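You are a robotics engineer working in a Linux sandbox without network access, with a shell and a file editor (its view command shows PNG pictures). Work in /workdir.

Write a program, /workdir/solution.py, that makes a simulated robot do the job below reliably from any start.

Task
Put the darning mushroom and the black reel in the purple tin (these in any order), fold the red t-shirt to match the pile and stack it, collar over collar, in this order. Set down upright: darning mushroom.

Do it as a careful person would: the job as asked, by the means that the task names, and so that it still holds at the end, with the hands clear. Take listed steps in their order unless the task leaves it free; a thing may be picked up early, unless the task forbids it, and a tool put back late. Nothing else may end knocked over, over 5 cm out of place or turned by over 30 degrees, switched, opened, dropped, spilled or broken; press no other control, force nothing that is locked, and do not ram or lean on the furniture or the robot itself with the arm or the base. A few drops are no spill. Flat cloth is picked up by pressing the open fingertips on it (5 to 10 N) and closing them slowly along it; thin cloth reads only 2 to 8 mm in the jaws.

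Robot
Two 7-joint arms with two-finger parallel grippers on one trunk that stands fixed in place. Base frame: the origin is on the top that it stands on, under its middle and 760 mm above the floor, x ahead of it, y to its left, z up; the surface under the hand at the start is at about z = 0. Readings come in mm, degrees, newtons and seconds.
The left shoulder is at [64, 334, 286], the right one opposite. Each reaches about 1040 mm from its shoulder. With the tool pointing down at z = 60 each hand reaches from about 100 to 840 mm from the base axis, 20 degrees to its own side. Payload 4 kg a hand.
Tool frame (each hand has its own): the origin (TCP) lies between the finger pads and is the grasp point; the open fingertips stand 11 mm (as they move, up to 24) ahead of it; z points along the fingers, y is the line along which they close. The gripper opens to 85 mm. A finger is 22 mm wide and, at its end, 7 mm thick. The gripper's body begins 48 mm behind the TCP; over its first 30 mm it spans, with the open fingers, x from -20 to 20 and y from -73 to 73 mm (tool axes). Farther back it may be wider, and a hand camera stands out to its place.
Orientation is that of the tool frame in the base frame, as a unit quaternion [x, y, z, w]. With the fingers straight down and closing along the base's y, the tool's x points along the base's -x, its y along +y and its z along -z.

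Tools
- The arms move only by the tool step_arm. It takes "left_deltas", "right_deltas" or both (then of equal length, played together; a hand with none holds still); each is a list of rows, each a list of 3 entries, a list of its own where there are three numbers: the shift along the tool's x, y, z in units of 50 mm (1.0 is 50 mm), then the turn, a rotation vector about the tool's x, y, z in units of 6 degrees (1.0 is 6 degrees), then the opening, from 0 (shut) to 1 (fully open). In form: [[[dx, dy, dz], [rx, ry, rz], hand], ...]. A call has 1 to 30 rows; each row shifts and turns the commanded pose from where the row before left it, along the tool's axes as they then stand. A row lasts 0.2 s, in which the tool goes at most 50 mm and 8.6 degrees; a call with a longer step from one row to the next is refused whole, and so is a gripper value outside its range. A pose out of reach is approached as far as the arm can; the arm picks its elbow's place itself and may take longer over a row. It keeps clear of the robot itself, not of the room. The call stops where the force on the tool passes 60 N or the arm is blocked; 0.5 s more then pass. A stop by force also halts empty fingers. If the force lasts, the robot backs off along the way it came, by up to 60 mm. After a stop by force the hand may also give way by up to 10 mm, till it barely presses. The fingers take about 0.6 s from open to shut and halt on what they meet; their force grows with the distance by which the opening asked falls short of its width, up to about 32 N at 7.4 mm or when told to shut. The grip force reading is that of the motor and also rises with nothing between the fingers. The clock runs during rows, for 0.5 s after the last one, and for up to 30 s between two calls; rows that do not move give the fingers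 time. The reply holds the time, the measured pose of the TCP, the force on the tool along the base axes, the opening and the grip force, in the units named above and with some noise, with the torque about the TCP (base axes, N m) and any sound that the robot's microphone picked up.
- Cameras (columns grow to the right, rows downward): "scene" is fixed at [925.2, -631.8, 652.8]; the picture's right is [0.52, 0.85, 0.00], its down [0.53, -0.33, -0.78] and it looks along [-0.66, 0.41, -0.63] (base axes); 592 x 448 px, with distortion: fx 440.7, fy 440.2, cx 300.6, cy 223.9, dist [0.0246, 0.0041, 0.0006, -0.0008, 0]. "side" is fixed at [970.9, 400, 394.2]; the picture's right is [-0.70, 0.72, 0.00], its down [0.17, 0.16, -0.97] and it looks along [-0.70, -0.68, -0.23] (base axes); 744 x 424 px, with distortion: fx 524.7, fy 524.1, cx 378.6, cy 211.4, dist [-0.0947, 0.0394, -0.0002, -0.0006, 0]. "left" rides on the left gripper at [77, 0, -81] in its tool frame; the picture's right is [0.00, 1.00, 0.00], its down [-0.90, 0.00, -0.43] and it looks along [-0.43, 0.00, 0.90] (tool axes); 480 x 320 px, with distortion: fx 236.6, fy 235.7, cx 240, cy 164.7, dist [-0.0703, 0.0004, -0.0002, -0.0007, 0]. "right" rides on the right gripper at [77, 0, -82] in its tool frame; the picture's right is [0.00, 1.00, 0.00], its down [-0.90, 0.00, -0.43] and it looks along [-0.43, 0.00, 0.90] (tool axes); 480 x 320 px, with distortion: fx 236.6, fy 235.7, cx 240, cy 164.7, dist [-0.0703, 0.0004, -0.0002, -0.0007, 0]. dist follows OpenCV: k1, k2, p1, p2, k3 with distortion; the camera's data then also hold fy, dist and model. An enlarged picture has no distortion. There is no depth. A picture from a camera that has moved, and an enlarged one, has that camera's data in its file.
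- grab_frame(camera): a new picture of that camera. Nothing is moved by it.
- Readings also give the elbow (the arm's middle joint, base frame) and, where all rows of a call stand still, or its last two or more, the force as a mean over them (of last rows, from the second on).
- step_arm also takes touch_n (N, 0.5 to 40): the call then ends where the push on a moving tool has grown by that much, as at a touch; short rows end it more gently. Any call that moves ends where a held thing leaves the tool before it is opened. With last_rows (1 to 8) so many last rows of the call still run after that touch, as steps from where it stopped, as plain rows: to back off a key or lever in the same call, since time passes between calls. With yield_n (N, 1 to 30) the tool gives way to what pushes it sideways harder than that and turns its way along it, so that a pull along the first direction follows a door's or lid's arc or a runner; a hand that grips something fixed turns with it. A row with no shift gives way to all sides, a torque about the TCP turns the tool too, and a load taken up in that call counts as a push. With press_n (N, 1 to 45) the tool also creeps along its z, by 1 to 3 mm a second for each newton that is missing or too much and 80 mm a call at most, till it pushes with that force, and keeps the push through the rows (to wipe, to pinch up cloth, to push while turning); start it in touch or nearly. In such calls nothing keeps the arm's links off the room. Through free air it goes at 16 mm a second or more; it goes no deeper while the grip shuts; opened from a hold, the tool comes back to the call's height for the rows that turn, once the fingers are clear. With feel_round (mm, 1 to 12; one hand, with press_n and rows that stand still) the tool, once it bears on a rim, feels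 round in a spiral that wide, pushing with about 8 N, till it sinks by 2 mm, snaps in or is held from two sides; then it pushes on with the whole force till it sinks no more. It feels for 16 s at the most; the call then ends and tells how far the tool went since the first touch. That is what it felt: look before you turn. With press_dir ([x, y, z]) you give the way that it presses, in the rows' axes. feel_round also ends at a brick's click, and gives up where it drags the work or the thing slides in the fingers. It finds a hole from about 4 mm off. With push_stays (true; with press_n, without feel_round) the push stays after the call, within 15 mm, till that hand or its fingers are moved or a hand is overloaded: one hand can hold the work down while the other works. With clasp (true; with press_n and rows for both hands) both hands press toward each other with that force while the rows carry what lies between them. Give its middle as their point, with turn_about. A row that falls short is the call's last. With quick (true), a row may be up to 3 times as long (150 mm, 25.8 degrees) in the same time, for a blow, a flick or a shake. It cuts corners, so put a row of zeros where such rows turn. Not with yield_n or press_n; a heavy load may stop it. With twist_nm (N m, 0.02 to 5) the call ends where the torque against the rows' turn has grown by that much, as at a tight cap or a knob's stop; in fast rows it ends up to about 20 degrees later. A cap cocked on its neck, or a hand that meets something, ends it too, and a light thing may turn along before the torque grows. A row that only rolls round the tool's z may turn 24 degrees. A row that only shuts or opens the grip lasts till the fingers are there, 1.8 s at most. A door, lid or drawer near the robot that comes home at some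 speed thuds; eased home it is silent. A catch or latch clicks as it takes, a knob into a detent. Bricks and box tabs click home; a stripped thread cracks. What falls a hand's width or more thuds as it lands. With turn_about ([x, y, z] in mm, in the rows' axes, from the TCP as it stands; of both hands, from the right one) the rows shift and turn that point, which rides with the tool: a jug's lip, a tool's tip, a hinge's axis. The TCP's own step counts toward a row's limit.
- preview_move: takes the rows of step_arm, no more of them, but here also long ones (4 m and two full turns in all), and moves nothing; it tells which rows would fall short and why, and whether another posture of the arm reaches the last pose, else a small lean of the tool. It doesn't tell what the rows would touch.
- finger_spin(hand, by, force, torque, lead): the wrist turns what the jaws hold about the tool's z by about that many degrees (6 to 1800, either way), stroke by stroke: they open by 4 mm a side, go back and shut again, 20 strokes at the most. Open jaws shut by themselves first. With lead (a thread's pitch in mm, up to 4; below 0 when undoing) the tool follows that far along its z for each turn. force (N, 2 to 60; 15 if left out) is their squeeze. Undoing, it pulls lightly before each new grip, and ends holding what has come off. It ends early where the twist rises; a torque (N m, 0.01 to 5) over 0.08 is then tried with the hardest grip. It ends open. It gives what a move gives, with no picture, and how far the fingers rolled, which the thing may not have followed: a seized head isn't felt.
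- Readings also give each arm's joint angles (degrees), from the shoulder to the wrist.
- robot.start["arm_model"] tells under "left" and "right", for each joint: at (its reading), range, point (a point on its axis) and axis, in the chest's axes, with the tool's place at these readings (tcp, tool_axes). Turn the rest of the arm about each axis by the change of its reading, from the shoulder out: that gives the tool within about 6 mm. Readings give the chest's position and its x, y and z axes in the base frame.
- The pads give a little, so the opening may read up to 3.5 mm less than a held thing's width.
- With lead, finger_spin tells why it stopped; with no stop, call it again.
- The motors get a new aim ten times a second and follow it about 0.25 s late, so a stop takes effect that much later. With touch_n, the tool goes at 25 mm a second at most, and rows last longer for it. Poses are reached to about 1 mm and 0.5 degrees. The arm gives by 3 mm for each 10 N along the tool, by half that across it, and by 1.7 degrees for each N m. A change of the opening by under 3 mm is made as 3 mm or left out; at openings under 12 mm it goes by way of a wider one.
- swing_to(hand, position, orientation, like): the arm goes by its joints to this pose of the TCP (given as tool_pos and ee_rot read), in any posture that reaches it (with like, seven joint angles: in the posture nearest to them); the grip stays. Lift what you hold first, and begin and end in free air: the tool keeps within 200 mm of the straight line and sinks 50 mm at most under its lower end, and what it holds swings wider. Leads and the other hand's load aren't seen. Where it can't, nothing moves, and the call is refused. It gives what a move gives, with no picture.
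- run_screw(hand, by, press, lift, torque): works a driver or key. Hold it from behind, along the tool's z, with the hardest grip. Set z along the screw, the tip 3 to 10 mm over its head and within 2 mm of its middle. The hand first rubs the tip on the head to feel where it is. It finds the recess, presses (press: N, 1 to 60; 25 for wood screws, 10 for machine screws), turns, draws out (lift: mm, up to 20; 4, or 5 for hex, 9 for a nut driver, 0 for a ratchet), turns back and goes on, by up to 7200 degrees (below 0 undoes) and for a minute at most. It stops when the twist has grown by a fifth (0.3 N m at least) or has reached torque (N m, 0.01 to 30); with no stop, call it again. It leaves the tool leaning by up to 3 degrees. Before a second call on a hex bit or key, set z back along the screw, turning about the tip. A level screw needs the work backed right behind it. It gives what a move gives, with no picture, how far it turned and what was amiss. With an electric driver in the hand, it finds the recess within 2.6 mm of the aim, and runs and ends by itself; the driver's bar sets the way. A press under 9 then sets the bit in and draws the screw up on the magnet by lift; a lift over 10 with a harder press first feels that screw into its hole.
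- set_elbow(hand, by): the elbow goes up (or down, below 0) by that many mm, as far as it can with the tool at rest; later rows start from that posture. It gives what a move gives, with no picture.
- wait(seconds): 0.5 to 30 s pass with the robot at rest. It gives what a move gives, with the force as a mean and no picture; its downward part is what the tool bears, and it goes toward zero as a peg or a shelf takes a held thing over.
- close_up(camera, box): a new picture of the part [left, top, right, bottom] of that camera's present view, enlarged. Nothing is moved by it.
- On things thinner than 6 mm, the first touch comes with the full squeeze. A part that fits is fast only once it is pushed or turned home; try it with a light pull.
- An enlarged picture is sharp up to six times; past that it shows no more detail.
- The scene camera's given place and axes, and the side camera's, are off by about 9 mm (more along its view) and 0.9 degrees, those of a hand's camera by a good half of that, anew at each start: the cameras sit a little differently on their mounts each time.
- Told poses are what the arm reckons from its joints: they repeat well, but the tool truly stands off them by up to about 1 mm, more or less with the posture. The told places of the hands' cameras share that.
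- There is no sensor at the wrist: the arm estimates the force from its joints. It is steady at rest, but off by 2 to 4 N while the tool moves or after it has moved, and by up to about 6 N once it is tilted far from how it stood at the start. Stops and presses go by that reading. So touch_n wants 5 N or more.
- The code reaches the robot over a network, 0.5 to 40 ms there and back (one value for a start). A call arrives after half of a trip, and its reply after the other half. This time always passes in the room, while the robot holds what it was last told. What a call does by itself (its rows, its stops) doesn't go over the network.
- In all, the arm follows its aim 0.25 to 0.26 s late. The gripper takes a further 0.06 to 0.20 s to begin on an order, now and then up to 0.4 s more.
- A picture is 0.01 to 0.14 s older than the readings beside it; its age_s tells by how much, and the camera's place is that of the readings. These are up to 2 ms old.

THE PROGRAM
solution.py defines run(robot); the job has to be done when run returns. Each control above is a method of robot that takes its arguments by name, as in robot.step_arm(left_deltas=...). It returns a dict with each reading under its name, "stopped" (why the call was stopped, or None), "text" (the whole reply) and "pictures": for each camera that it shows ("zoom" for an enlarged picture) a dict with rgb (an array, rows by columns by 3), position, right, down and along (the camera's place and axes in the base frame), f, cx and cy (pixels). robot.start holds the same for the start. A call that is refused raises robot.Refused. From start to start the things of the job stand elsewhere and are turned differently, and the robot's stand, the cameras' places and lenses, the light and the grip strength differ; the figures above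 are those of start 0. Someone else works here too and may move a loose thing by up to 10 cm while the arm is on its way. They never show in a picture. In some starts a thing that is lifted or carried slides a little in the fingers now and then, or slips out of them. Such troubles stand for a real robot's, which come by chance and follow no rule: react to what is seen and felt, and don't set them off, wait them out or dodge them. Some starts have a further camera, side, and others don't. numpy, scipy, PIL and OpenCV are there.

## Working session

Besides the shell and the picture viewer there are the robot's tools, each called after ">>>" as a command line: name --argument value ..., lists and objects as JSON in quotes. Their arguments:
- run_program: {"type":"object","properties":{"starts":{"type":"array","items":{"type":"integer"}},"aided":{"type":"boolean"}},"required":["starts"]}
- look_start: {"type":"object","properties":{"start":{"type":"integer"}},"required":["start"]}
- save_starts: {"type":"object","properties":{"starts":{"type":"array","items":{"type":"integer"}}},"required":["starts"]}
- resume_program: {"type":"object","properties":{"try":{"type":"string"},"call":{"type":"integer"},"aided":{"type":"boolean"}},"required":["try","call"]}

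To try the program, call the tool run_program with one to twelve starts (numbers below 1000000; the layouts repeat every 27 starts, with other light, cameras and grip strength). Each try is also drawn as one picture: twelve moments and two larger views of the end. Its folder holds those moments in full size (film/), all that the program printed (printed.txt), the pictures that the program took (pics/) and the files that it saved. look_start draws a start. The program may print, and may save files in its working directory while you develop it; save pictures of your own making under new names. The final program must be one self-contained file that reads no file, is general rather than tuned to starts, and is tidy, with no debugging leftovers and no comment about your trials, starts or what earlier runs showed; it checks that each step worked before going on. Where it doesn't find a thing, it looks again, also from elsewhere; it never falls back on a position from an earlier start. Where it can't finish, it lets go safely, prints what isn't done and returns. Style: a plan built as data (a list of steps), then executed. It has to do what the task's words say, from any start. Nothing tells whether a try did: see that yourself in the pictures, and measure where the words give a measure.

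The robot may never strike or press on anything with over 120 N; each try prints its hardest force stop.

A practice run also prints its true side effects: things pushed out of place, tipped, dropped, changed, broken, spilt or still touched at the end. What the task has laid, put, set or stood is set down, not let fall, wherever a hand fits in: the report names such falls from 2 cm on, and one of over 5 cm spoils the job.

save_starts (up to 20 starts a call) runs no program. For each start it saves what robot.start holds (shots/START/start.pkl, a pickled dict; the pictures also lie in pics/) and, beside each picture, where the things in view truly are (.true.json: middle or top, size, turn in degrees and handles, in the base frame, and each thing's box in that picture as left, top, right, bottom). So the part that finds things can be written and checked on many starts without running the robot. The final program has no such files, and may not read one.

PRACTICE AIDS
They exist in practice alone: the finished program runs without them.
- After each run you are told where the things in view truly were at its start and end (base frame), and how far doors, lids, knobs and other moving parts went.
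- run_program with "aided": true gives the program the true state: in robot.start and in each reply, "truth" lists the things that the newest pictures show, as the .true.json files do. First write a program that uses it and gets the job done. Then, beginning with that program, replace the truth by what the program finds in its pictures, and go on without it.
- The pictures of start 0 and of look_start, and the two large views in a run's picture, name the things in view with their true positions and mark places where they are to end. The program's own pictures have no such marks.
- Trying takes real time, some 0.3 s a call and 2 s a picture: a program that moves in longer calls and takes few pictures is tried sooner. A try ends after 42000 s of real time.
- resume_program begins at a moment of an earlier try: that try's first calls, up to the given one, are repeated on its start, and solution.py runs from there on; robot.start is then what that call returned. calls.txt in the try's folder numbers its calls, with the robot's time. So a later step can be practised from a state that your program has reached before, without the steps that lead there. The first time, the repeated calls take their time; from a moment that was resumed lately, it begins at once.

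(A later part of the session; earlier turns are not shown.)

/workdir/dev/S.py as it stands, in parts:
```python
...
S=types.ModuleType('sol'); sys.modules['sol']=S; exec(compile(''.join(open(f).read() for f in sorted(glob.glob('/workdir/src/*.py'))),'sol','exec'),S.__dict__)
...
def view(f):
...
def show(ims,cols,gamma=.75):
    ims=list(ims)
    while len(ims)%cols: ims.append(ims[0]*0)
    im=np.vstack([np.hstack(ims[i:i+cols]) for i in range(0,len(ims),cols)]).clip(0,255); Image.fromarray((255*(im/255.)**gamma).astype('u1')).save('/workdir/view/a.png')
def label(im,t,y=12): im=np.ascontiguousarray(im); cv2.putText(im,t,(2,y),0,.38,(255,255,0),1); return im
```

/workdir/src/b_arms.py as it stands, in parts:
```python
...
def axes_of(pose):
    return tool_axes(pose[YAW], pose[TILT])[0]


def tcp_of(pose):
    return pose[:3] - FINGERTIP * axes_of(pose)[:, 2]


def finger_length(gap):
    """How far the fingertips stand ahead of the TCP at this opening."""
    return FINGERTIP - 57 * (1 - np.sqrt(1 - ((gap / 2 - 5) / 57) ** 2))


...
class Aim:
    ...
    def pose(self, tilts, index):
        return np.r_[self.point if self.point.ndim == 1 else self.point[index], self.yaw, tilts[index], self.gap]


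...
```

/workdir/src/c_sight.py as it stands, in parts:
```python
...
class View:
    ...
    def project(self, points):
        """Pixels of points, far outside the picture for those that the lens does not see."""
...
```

View /workdir/view/a.png

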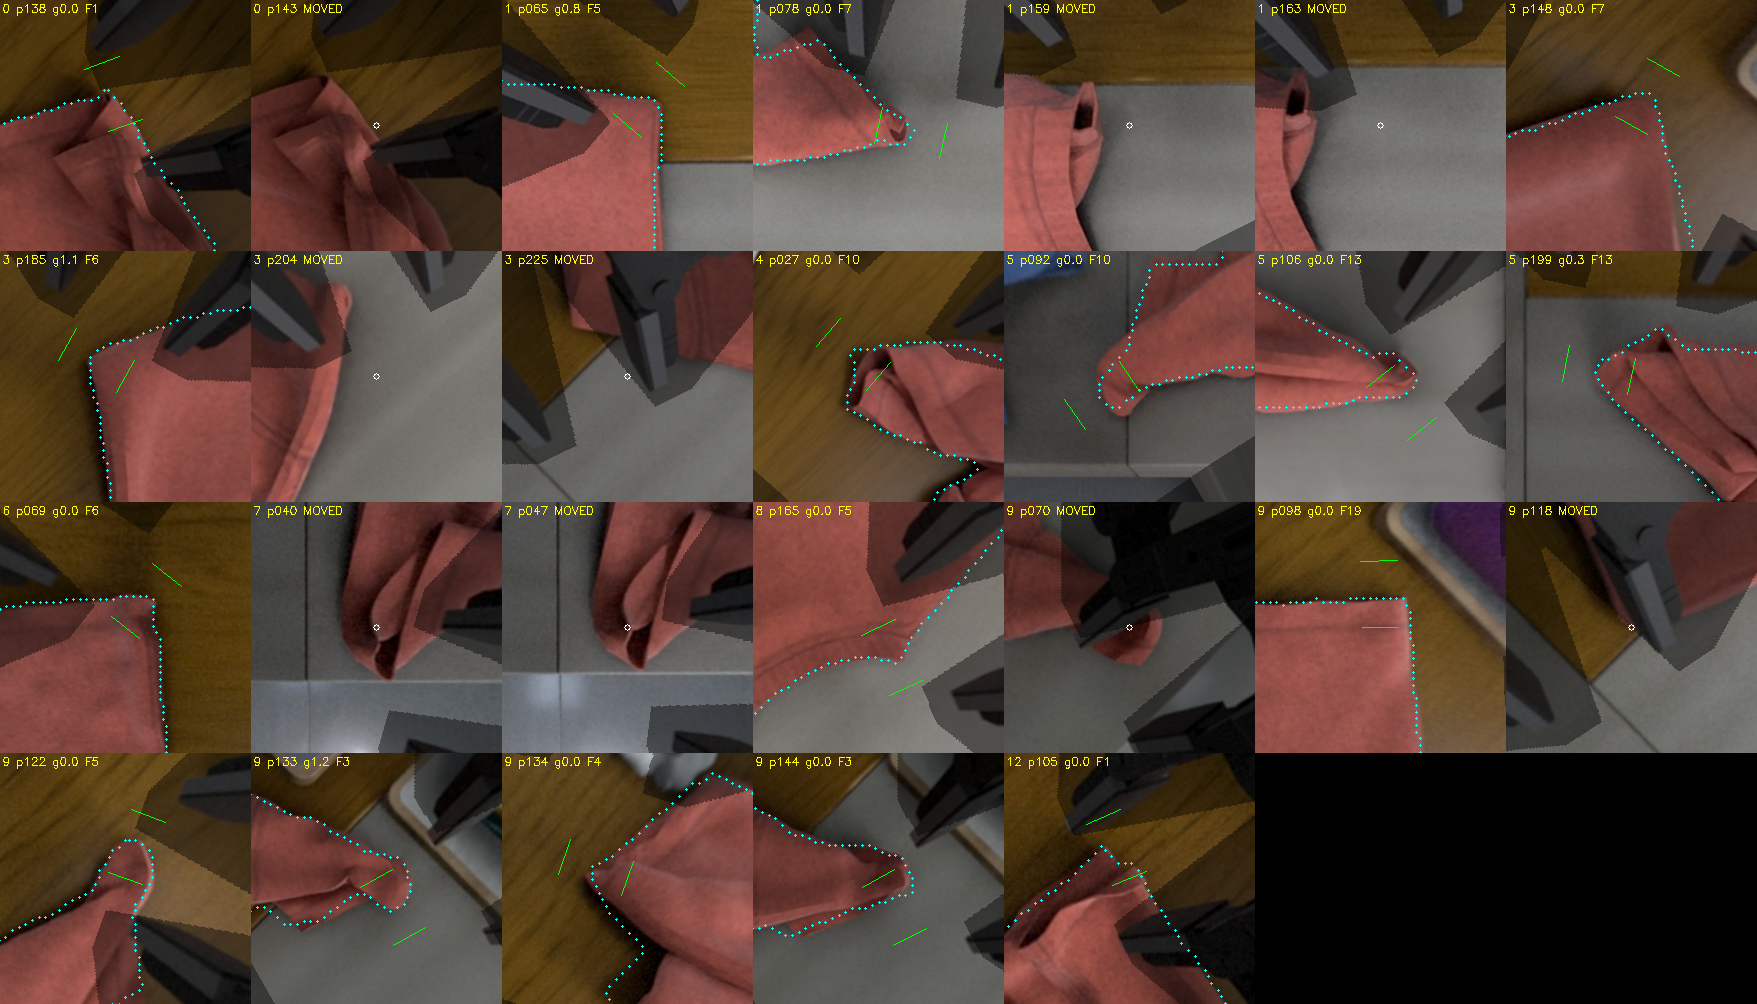

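```bash
cd /workdir; cat > /tmp/fing.py <<'E'
import sys; sys.path.insert(0,'/workdir/dev')
from S import *
ims=[]
for s in (0,1,3,5,9,12):
  for h in S.HANDS:
    f=sorted(glob.glob(f'/workdir/runs/011_start{s}/p*_pinch_{h}.note'))[1][:-5]+'.pkl'; v=view(f); pose=v.p['pose'][h]; half,tip=pose[6]/2,S.finger_length(pose[6])
    k=3; x0,y0=160,140; im=cv2.resize(v.rgb[y0:y0+100,x0:x0+160],None,fx=k,fy=k,interpolation=cv2.INTER_CUBIC).clip(0,255); im=np.ascontiguousarray((255*(im/255)**.55).astype('u1'))
    for side in(1,-1):
        for x in(11,-11):
            c=np.array([(x,side*half,tip-37),(x,side*half,tip),(x,side*(half+7),tip),(x,side*(half+7),tip-37)])
            px=(v.project(S.tcp_of(pose)+c@S.axes_of(pose).T)-[x0,y0]+.5)*k-.5; cv2.polylines(im,[np.rint(px).astype('i4')],False,(0,255,0) if x>0 else (0,200,255),1)
    ims.append(label(im,f'{s} {h} gap {pose[6]}'))
show(ims,4,1)
E
python3 /tmp/fing.py
```

```text
(no output)
```

View /workdir/view/a.png

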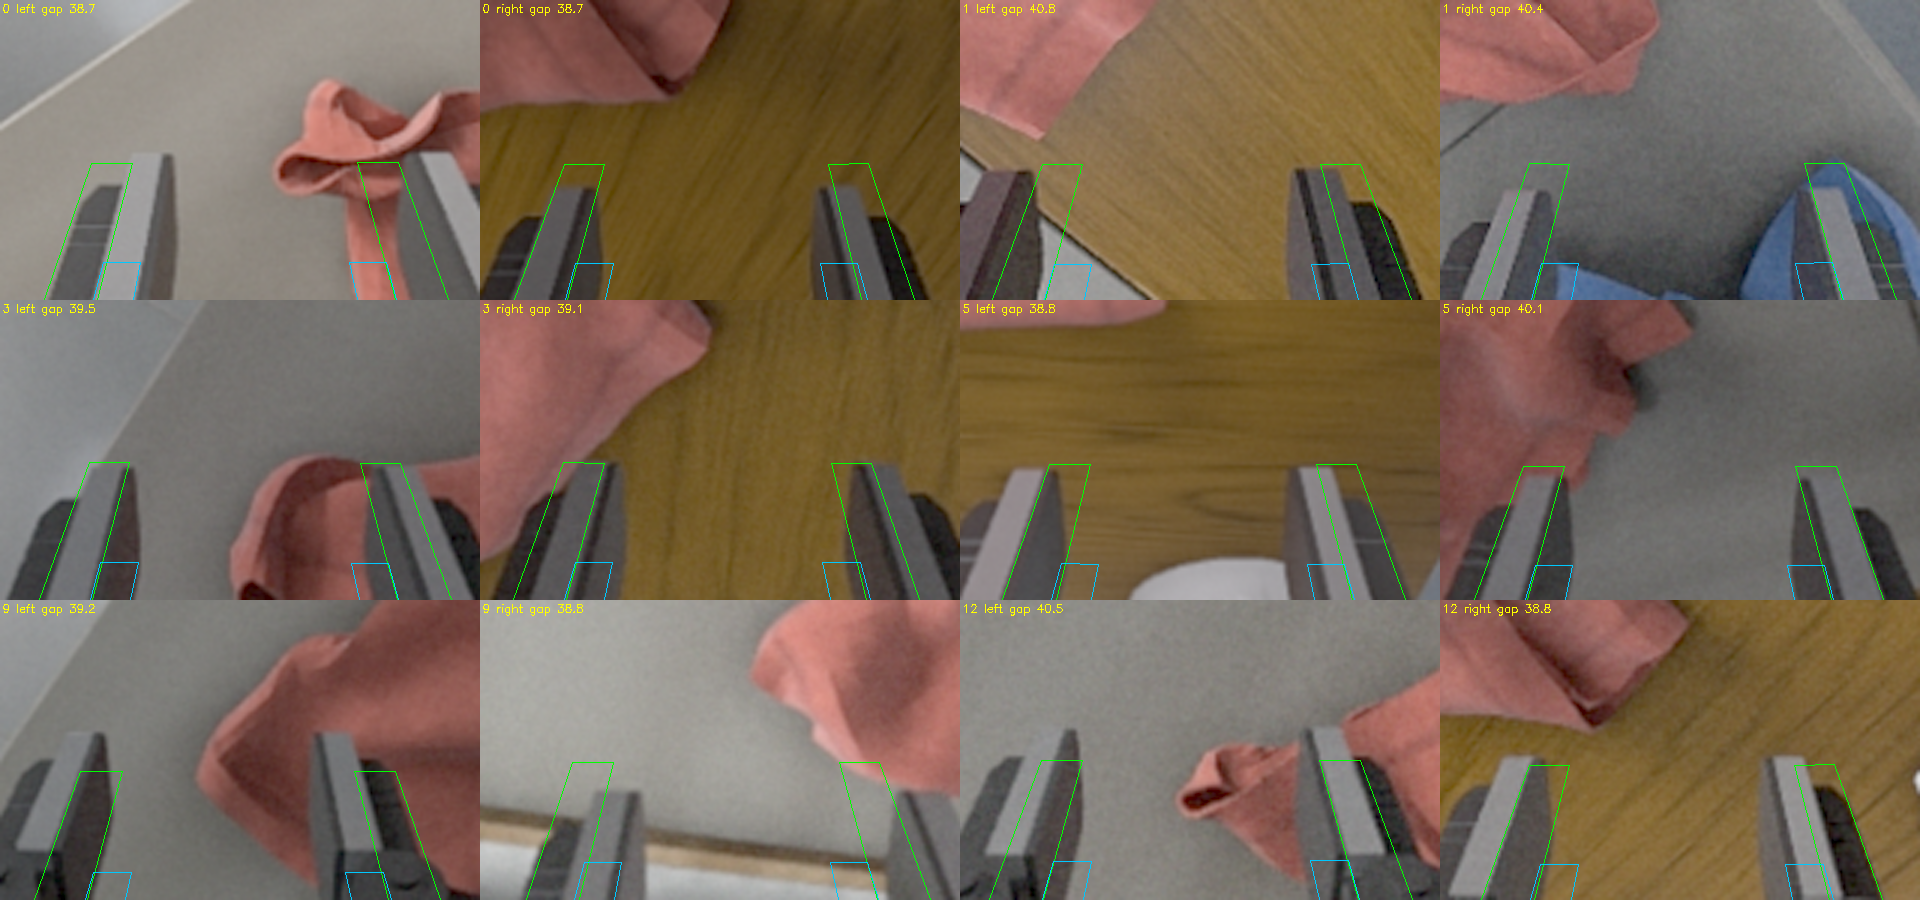

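```bash
cd /workdir; ls; ls src dev runs; wc -l src/*; cat build.sh
```

```text
__pycache__
build.sh
dev
mock
pics
runs
shots
solution.py
src
start0
view
dev:
S.py
common.py
e1.py
e2.py
e3.py
ed.py
elb.py
hooks.py
kin.py
lib0.py
lib1.py
mock.py
mock0.py
mont.py
o.py
pinches.py
see.py
sheet.py
t.py
t_col.py
t_map.py
t_place.py
t_see.py
tl.py
top.py
x1.py
x2.py

runs:
003_start1
004_start1
005_start1
005_start16
005_start2
005_start6
006_start1
006_start10
006_start16
006_start2
006_start21
006_start22
006_start23
006_start5
006_start6
006_start7
007_start1
007_start10
007_start16
007_start2
007_start21
007_start22
007_start23
007_start5
007_start6
007_start7
008_start23
009_start16
010_start0
010_start1
010_start11
010_start13
010_start16
010_start19
010_start25
010_start3
010_start4
010_start5
010_start8
010_start9
011_start0
011_start1
011_start11
011_start12
011_start2
011_start3
011_start4
011_start5
011_start6
011_start7
011_start8
011_start9

src:
a_base.py
b_arms.py
c_sight.py
d_shirt.py
e_desk.py
f_tin.py
g_cloth.py
h_spread.py
i_fold.py
  109 src/a_base.py
  320 src/b_arms.py
  236 src/c_sight.py
  102 src/d_shirt.py
   64 src/e_desk.py
  218 src/f_tin.py
  246 src/g_cloth.py
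  217 src/h_spread.py
  167 src/i_fold.py
 1679 total
#!/bin/sh
# usage: build.sh [extra dev files]; with no argument builds the plain program
cd /workdir; cat src/*.py "$@" > solution.py
```

```bash
cd /workdir; cat src/a_base.py src/b_arms.py
```

```text
"""Put the darning mushroom and the black reel in the purple tin, then fold the red t-shirt onto the pile.

Lengths are in mm and angles in degrees, in the robot's base frame. A hand's pose is the vector
(x, y, z, yaw, tilt_x, tilt_y, opening): the place of its shut fingertips, the heading of its camera
side, and the lean of its fingers from straight down.
"""
import itertools
from contextlib import suppress
from dataclasses import dataclass, replace

import cv2
import numpy as np
from scipy import ndimage, optimize
from scipy.spatial.transform import Rotation

HANDS = ("left", "right")
YAW, TILT, GAP = 3, slice(4, 6), 6
OPEN = 85.0


class Trouble(Exception):
    """A step did not go as planned."""


class Shortfall(Trouble):
    """An arm did not get to where it was sent."""


# ---------------------------------------------------------------- geometry

def wrap(angle, period=360):
    return (angle + period / 2) % period - period / 2


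def norm(v):
    return np.linalg.norm(v, axis=-1)


def unit(v):
    v = np.asarray(v, float)
    return v / np.maximum(norm(v), 1e-9)[..., None]


def dot(a, b):
    return np.sum(a * b, axis=-1)


def heading(v):
    return np.degrees(np.arctan2(v[..., 1], v[..., 0]))


def toward(angle):
    return np.stack([np.cos(np.radians(angle)), np.sin(np.radians(angle))], -1)


def left_of(v):
    return np.stack([-v[..., 1], v[..., 0]], -1)


def over(value, scale):
    """A penalty that is zero up to 0 and reaches one at the scale."""
    return (np.maximum(value, 0) / scale) ** 2


@dataclass
class Frame:
    """A place and a direction on the table; origin and axis may also be arrays of many."""
    origin: np.ndarray
    axis: np.ndarray

    def at(self, along, across=0.0):
        return self.origin + along * self.axis + across * left_of(self.axis)

    def local(self, points):
        offset = points - self.origin
        return np.stack([dot(offset, self.axis), dot(offset, left_of(self.axis))], -1)


class Sheet:
    """A square raster on a level plane, with rows along x and columns along y."""

    def __init__(self, centre, half, step):
        self.corner, self.step = np.asarray(centre[:2], float) - half, step
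        ticks = np.arange(0, 2 * half + step, step)
        self.points = self.corner + np.stack(np.meshgrid(ticks, ticks, indexing="ij"), -1)

    def read(self, image, points):
        index = np.rint((points - self.corner) / self.step).astype(int).clip(0, len(image) - 1)
        return image[index[..., 0], index[..., 1]]

    def fill(self, polygon):
        image = np.zeros(self.points.shape[:2], np.uint8)
        corners = (np.asarray(polygon) - self.corner)[:, ::-1] / self.step
        return cv2.fillPoly(image, [np.rint(corners * 16).astype(np.int32)], 1, shift=4) > 0

    def distance(self, mask):
        """Distance from the mask, negative inside it."""
        def depth(m):
            return cv2.distanceTransform(m.astype(np.uint8), cv2.DIST_L2, 5).clip(0, 1e4)
        return (depth(~mask) - depth(mask) + np.where(mask, 0.5, -0.5)) * self.step

    def outline(self, mask):
        contours = cv2.findContours(mask.astype(np.uint8), cv2.RETR_EXTERNAL, cv2.CHAIN_APPROX_NONE)[0]
        return self.corner + self.step * max(contours, key=len)[:, 0, ::-1]

    def area(self, mask):
        return mask.sum() * self.step ** 2


# ---------------------------------------------------------------- the arms

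UPPER_ARM, FOREARM, WRIST_TO_TCP, FINGERTIP = 421.0, 314.0, 310.0, 24.0
HAND_BALLS = np.array([
    (0, 0, 5, 16), (0, 0, -28, 26), (0, 42, -60, 28), (0, -42, -60, 28), (0, 0, -100, 42), (80, 0, -92, 25),
    (-50, 0, -112, 20), (56, 26, -152, 26), (56, -26, -152, 26), (0, 0, -155, 46), (0, 0, -210, 46),
    (0, 0, -260, 50), (0, 0, -310, 58)], float)
FOREARM_BALLS = np.array([(0.22, 52), (0.48, 58), (0.74, 68), (1.0, 80)])
UPPER_BALLS = np.array([(0.0, 60), (0.27, 60), (0.52, 66), (0.76, 72)])
RADII = np.r_[HAND_BALLS[:, 3], FOREARM_BALLS[:, 1], UPPER_BALLS[:, 1]]
TILT_CHANGES = np.array([t for t in itertools.product(np.arange(-77.0, 78, 7), repeat=2) if np.hypot(*t) < 80])
FEASIBLE, TRANSIT_HEIGHT = 6.0, 150.0


def other_hand(hand):
    return HANDS[hand == "left"]


def tool_axes(yaw, tilts):
    tilts = np.atleast_2d(tilts)
    lean = Rotation.from_rotvec(np.c_[tilts[:, 1], -tilts[:, 0], np.zeros(len(tilts))], degrees=True)
    c, s = toward(yaw)
    return lean.as_matrix() @ np.array([[c, s, 0], [s, -c, 0], [0, 0, -1]])


def axes_of(pose):
    return tool_axes(pose[YAW], pose[TILT])[0]


def tcp_of(pose):
    return pose[:3] - FINGERTIP * axes_of(pose)[:, 2]


def finger_length(gap):
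    """How far the fingertips stand ahead of the TCP at this opening."""
    return FINGERTIP - 57 * (1 - np.sqrt(1 - ((gap / 2 - 5) / 57) ** 2))


def moved(pose, by=(0.0, 0.0), up=0.0, gap=None):
    return np.r_[pose[:2] + by, pose[2] + up, pose[3:6], pose[GAP] if gap is None else gap]


@dataclass
class Aim:
    """Where a hand has to be; the planner picks a tilt near the liked one, out of `tilts` if these are given."""
    point: np.ndarray
    yaw: float
    gap: float = 0.0
    liked: tuple = (0.0, 0.0)
    tilts: np.ndarray = None
    extra: np.ndarray = 0.0

    def pose(self, tilts, index):
        return np.r_[self.point if self.point.ndim == 1 else self.point[index], self.yaw, tilts[index], self.gap]


class Planner:
    """Rates and chooses hand poses by the reach of the arms and by the room around them."""

    def __init__(self, start):
        self.shoulder = {}
        for hand in HANDS:
            joints = np.array(start["arm_model"][hand]["point"]) + start["chest position"]
            self.shoulder[hand] = np.r_[joints[0, :2], joints[1, 2]]
        self.columns = [(s[:2], 50.0, s[2] + 50) for s in self.shoulder.values()]
        self.columns += [(np.zeros(2), 60.0, 135.0), (np.zeros(2), 25.0, 1500.0)]
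        self.heights = None
        self.radii, self.levels = np.arange(10.0, 1300, 10), np.arange(0.0, 601, 50)
        radial = np.c_[np.arange(-45.0, 71, 5), np.zeros(24)]
        spots = np.stack(np.meshgrid(self.radii, [0.0], self.levels, indexing="ij"), -1)[:, 0, :, None]
        strain = self.posture(np.r_[0, 0, self.shoulder["left"][2]], spots, tool_axes(0, radial), 0)[0]
        self.reach_table = (strain + (radial[:, 0] / 50) ** 2).min(-1)

    @staticmethod
    def posture(shoulder, point, axes, yaw):
        """Strain, elbow and wrist of an arm that holds its elbow up."""
        fingers = axes[..., 2]
        wrist = point - (FINGERTIP + WRIST_TO_TCP) * fingers
        span = wrist - shoulder
        length, radius = norm(span), norm(span[..., :2])
        out = unit(span * [1, 1, 0])
        reach = length.clip(120, UPPER_ARM + FOREARM - 1)
        rise = np.arctan2(span[..., 2], radius) + np.arccos(
            (UPPER_ARM ** 2 + reach ** 2 - FOREARM ** 2) / (2 * UPPER_ARM * reach))
        elbow = shoulder + UPPER_ARM * (np.cos(rise)[..., None] * out + np.sin(rise)[..., None] * [0, 0, 1])
        forearm = unit(wrist - elbow)
        hinge = unit(np.cross(forearm, fingers))
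        bend = np.degrees(np.arccos(dot(forearm, fingers).clip(-1, 1)))
        swing = np.degrees(np.arccos(dot(hinge, np.cross([0, 0, 1], out)).clip(-1, 1)))
        roll = np.degrees(np.arctan2(dot(axes[..., 0], hinge), dot(axes[..., 0], np.cross(fingers, hinge))))
        turn = yaw - heading(span)
        roll = np.abs(turn + wrap(roll - turn))
        strain = (over(length - 680, 22) + over(length - 716, 4) + over(305 - length, 25) + over(200 - radius, 80)
                  + over(bend - 100, 8) + over(30 - bend, 12) + over(swing - 50, 25) + over(roll - 140, 13))
        return strain, elbow, wrist

    def reach(self, hand, points, z):
        """A quick rating of many places for one hand."""
        column = self.reach_table[:, np.abs(self.levels - z).argmin()]
        cost = np.interp(norm(points - self.shoulder[hand][:2]), self.radii, column)
        return cost + over(125 - norm(points), 25)

    def reach_of_either(self, points):
        return np.minimum(*(self.reach(hand, points, 0) for hand in HANDS))

    def reach_of_both(self, left, right, z=0):
        """A quick rating of many pairs of places, which also keeps the arms from crossing."""
        from_left, from_right = (unit((left + right) / 2 - self.shoulder[hand][:2]) for hand in HANDS)
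        crossing = np.abs(wrap(heading(left - right) - heading(from_right - from_left)))
        return self.reach("left", left, z) + self.reach("right", right, z) + over(crossing - 35, 28)

    def bearing(self, hand, point):
        return heading(np.asarray(point)[:2] - self.shoulder[hand][:2])

    def options(self, hand, aim):
        """Tilts for an aim, with the balls that make up the arm and the cost of each."""
        tilts = aim.liked + TILT_CHANGES if aim.tilts is None else np.atleast_2d(aim.tilts)
        axes, shoulder = tool_axes(aim.yaw, tilts), self.shoulder[hand]
        cost, elbow, wrist = self.posture(shoulder, aim.point, axes, aim.yaw)
        balls = np.concatenate([
            aim.point[..., None, :] + (HAND_BALLS[:, :3] - [0, 0, FINGERTIP]) @ axes.transpose(0, 2, 1),
            wrist[:, None] + FOREARM_BALLS[:, :1] * (elbow - wrist)[:, None],
            shoulder + UPPER_BALLS[:, :1] * (elbow - shoulder)[:, None]], 1)
        outer, radii = balls[:, :len(HAND_BALLS) + 2], RADII[:len(HAND_BALLS) + 2]
        for centre, radius, top in self.columns:
            room = np.hypot((norm(outer[..., :2] - centre) - radius).clip(0), (outer[..., 2] - top).clip(0))
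            cost = cost + over(30 - (room - radii).min(1), 10)
        floor = self.heights(outer[:, 2:, :2]) if self.heights else 0
        cost = cost + over(10 - (outer[:, 2:, 2] - radii[2:] - floor).min(1), 6)
        return tilts, balls, cost + aim.extra + (norm(tilts - aim.liked) / 50) ** 2 + over(norm(tilts) - 78, 3)

    @staticmethod
    def clash(balls, others, margin=42):
        squares = dot(balls, balls)[..., None] + dot(others, others) - 2 * balls @ others.T
        room = np.sqrt(squares.clip(0)) - RADII[:, None] - RADII
        return over(margin - room.min((1, 2)), margin / 3.2)

    def balls(self, hand, pose):
        return self.options(hand, Aim(pose[:3], pose[YAW], tilts=pose[TILT]))[1][0]

    def fit(self, aims, standing=None):
        """Poses for the aimed hands and their cost, with any other hand standing where it is."""
        options = {hand: self.options(hand, aim) for hand, aim in aims.items()}
        pick = {hand: option[2].argmin() for hand, option in options.items()}
        balls = {hand: self.balls(hand, pose) for hand, pose in (standing or {}).items() if hand not in aims}
        balls.update({hand: options[hand][1][pick[hand]] for hand in aims})
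        clash = self.clash(balls["left"][None], balls["right"])[0] if len(balls) == 2 else 0.0
        for weight in (0.03, 0.2, 1.0) if clash > 0.05 else ():
            for hand, (_, shapes, cost) in options.items():
                clashes = self.clash(shapes, balls[other_hand(hand)])
                pick[hand] = (cost + weight * clashes).argmin()
                balls[hand], clash = shapes[pick[hand]], clashes[pick[hand]]
        poses = {hand: aim.pose(options[hand][0], pick[hand]) for hand, aim in aims.items()}
        return poses, clash + sum(options[hand][2][pick[hand]] for hand in aims)

    def fit_path(self, path, standing=None):
        fits = [self.fit(aims, standing) for aims in path]
        return [poses for poses, _ in fits], max(cost for _, cost in fits)

    def ease(self, start, waypoints):
        """The way with poses put in whose tilts keep the arms in reach and apart, and its worst cost."""
        way, worst = [], 0.0
        for end in waypoints:
            change = {hand: pose - start[hand] for hand, pose in end.items()}
            count = 2 + int(max(max(norm(d[:3]) / 110, abs(d[YAW]) / 45) for d in change.values()))
            for share in np.arange(1, count) / count:
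                between = {hand: start[hand] + share * d for hand, d in change.items()}
                poses, cost = self.fit({h: Aim(p[:3], p[YAW], p[GAP], p[TILT]) for h, p in between.items()}, start)
                way.append(poses)
                worst = max(worst, cost)
            way.append(end)
            start = {**start, **end}
        return way, worst

    def rests(self, hand, gap):
        """Raised poses ahead of a hand's own shoulder."""
        return [self.fit({hand: Aim(np.r_[self.shoulder[hand][:2] + radius * toward(angle), 420], angle, gap)})[0][hand]
                for angle in np.arange(-45.0, 46, 15) for radius in (380, 500)]

    def aside(self, hand, pose, others, sight=None):
        """The nearest pose that keeps a hand from the other arm's poses and from a camera's lines of sight."""
        poses = [moved(pose, up=max(0, TRANSIT_HEIGHT - pose[2]))] + self.rests(hand, pose[GAP])
        balls = np.array([self.balls(hand, rest) for rest in poses])
        cost = norm(np.array(poses)[:, :3] - pose[:3]) / 500
        cost += 4 * np.max([self.clash(balls, self.balls(other_hand(hand), other), 80) for other in others], 0)
        if sight is not None:
            room = norm(balls[:, :, None] - sight) - RADII[:, None]
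            cost += over(35 - room.min((1, 2)), 20)
        return poses[cost.argmin()]

    def route(self, start, goal):
        """The best way through free air to the goal poses."""
        def lifted(poses):
            return {hand: moved(pose, up=TRANSIT_HEIGHT - pose[2]) for hand, pose in poses.items()
                    if pose[2] < TRANSIT_HEIGHT - 1}

        def detour(hand, rise):
            ends = np.array([begin[hand], end[hand]])
            offsets = ends[:, :2] - self.shoulder[hand][:2]
            middle = ends.mean(0)
            point = self.shoulder[hand][:2] + unit(unit(offsets).sum(0)) * norm(offsets).mean().clip(330, 520)
            return self.fit({hand: Aim(np.r_[point, middle[2] + rise], middle[YAW], middle[GAP])})[0]

        begin, end = {**start, **lifted({h: start[h] for h in goal})}, {**goal, **lifted(goal)}
        orders = [[[hand] for hand in order] for order in itertools.permutations(goal)]
        best = None
        for rise, order in itertools.product((None, 0, 170), [[list(goal)]] * (len(goal) - 1) + orders):
            waypoints = []
            for hands in order:
                if rise is not None:
                    waypoints.append({hand: detour(hand, rise)[hand] for hand in hands})
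                waypoints.append({hand: end[hand] for hand in hands})
            way = self.ease(begin, waypoints)
            best = way if best is None or way[1] < best[1] - 0.3 else best
            if best[1] < 1.5:
                break
        if best[1] > 5 * FEASIBLE:
            raise Trouble("no free way for the arms")
        return [poses for poses in [lifted({h: start[h] for h in goal})] + best[0] + [goal] if poses]


class Arms:
    """Moves the hands through poses and tells when they do not get there."""

    def __init__(self, robot, planner):
        self.robot, self.planner, self.reply = robot, planner, robot.start
        self.pose = {}
        self.accept_measured()

    def measured(self, hand, near_yaw=None):
        axes = Rotation.from_quat(self.reply[hand + "_ee_rot"]).as_matrix()
        point = self.reply[hand + "_tool_pos"] + FINGERTIP * axes[:, 2]
        tilt = unit(axes[:2, 2]) * np.degrees(np.arccos(np.clip(-axes[2, 2], -1, 1)))
        yaw = -heading(axes[:, 0] @ tool_axes(0, tilt)[0])
        near_yaw = self.planner.bearing(hand, point) if near_yaw is None else near_yaw
        return np.r_[point, near_yaw + wrap(yaw - near_yaw), tilt, self.gap(hand)]

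    def accept_measured(self):
        for hand in HANDS:
            old = self.pose.get(hand)
            pose = self.measured(hand, None if old is None else old[YAW])
            self.pose[hand] = pose if old is None else moved(pose, gap=old[GAP])

    def gap(self, hand):
        return float(self.reply[hand + "_finger_gap"])

    def force(self, hand):
        return np.array(self.reply[hand + "_ft_force"], float)

    def now(self, hand):
        return moved(self.measured(hand, self.pose[hand][YAW]), gap=self.pose[hand][GAP])

    def commanded(self, hand):
        """The pose last sent, or the measured one if the hand is farther off than its load explains."""
        shift, turn = self.row(self.pose[hand], self.now(hand))
        astray = max(norm(shift), 1.5 * norm(turn)) > 2.5 + 0.4 * norm(self.force(hand))
        return self.now(hand) if astray else self.pose[hand]

    @staticmethod
    def row(before, after):
        axes = axes_of(before)
        return ((tcp_of(after) - tcp_of(before)) @ axes,
                Rotation.from_matrix(axes.T @ axes_of(after)).as_rotvec(degrees=True))

    def travel(self, goal, later=(), sight=None):
        """Goes through free air; a hand with no goal makes room for this and the later poses of the other."""
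        if len(goal) == 1:
            (hand, pose), = goal.items()
            idle = other_hand(hand)
            rest = self.planner.aside(idle, self.pose[idle], [pose] + [poses[hand] for poses in later], sight)
            goal = goal if np.allclose(rest, self.pose[idle]) else {**goal, idle: rest}
        self.move(*self.planner.route(self.pose, goal))

    def carry(self, waypoints, step=40.0):
        self.move(*self.planner.ease(self.pose, waypoints)[0], step=step)

    def shift(self, hands, by=(0.0, 0.0), up=0.0, gap=None, **options):
        return self.move({hand: moved(self.pose[hand], by, up, gap) for hand in hands}, **options)

    def rows(self, start, end, step, least):
        """Poses from start to end, so close together that each is one row."""
        count = least
        while True:
            leg = [{h: start[h] + (end[h] - start[h]) * k / count for h in start} for k in range(count + 1)]
            steps = [self.row(a[h], b[h]) for a, b in zip(leg, leg[1:]) for h in start]
            excess = max(max(norm(shift) / step, norm(turn) / 8.2) for shift, turn in steps)
            if excess <= 1:
                return leg[1:]
            count = max(count + 1, int(count * excess))

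    def move(self, *waypoints, step=46.0, rows=1, **options):
        """Runs through waypoints ({hand: pose}); returns False if a touch that was asked for ended it."""
        hands = [hand for hand in HANDS if any(hand in waypoint for waypoint in waypoints)]
        track = [{hand: self.pose[hand] for hand in hands}]
        for waypoint in waypoints:
            track += self.rows(track[-1], {**track[-1], **waypoint}, step, rows)
        for part in np.array_split(np.array(track[1:]), -(-(len(track) - 1) // 30)):
            self.send(list(part), options)
            if self.reply["stopped"]:
                self.accept_measured()
                if "touch_n" in options:
                    return False
                raise Trouble(self.reply["stopped"])
            if max(norm(self.now(hand)[:3] - self.pose[hand][:3]) for hand in hands) > 25:
                self.accept_measured()
                raise Shortfall("a hand did not reach its pose")
        return True

    def send(self, track, options):
        deltas = {}
        for hand in track[0]:
            poses = [self.commanded(hand)] + [poses[hand] for poses in track]
            deltas[hand + "_deltas"] = [
                [list(shift / max(50.0, norm(shift) * 1.004)), list(turn / max(6.0, norm(turn) / 1.425)),
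                 float(np.clip(after[GAP] / OPEN, 0, 1))]
                for (shift, turn), after in zip(map(self.row, poses, poses[1:]), poses[1:])]
            self.pose[hand] = poses[-1]
        self.reply = self.robot.step_arm(**deltas, **options)
```

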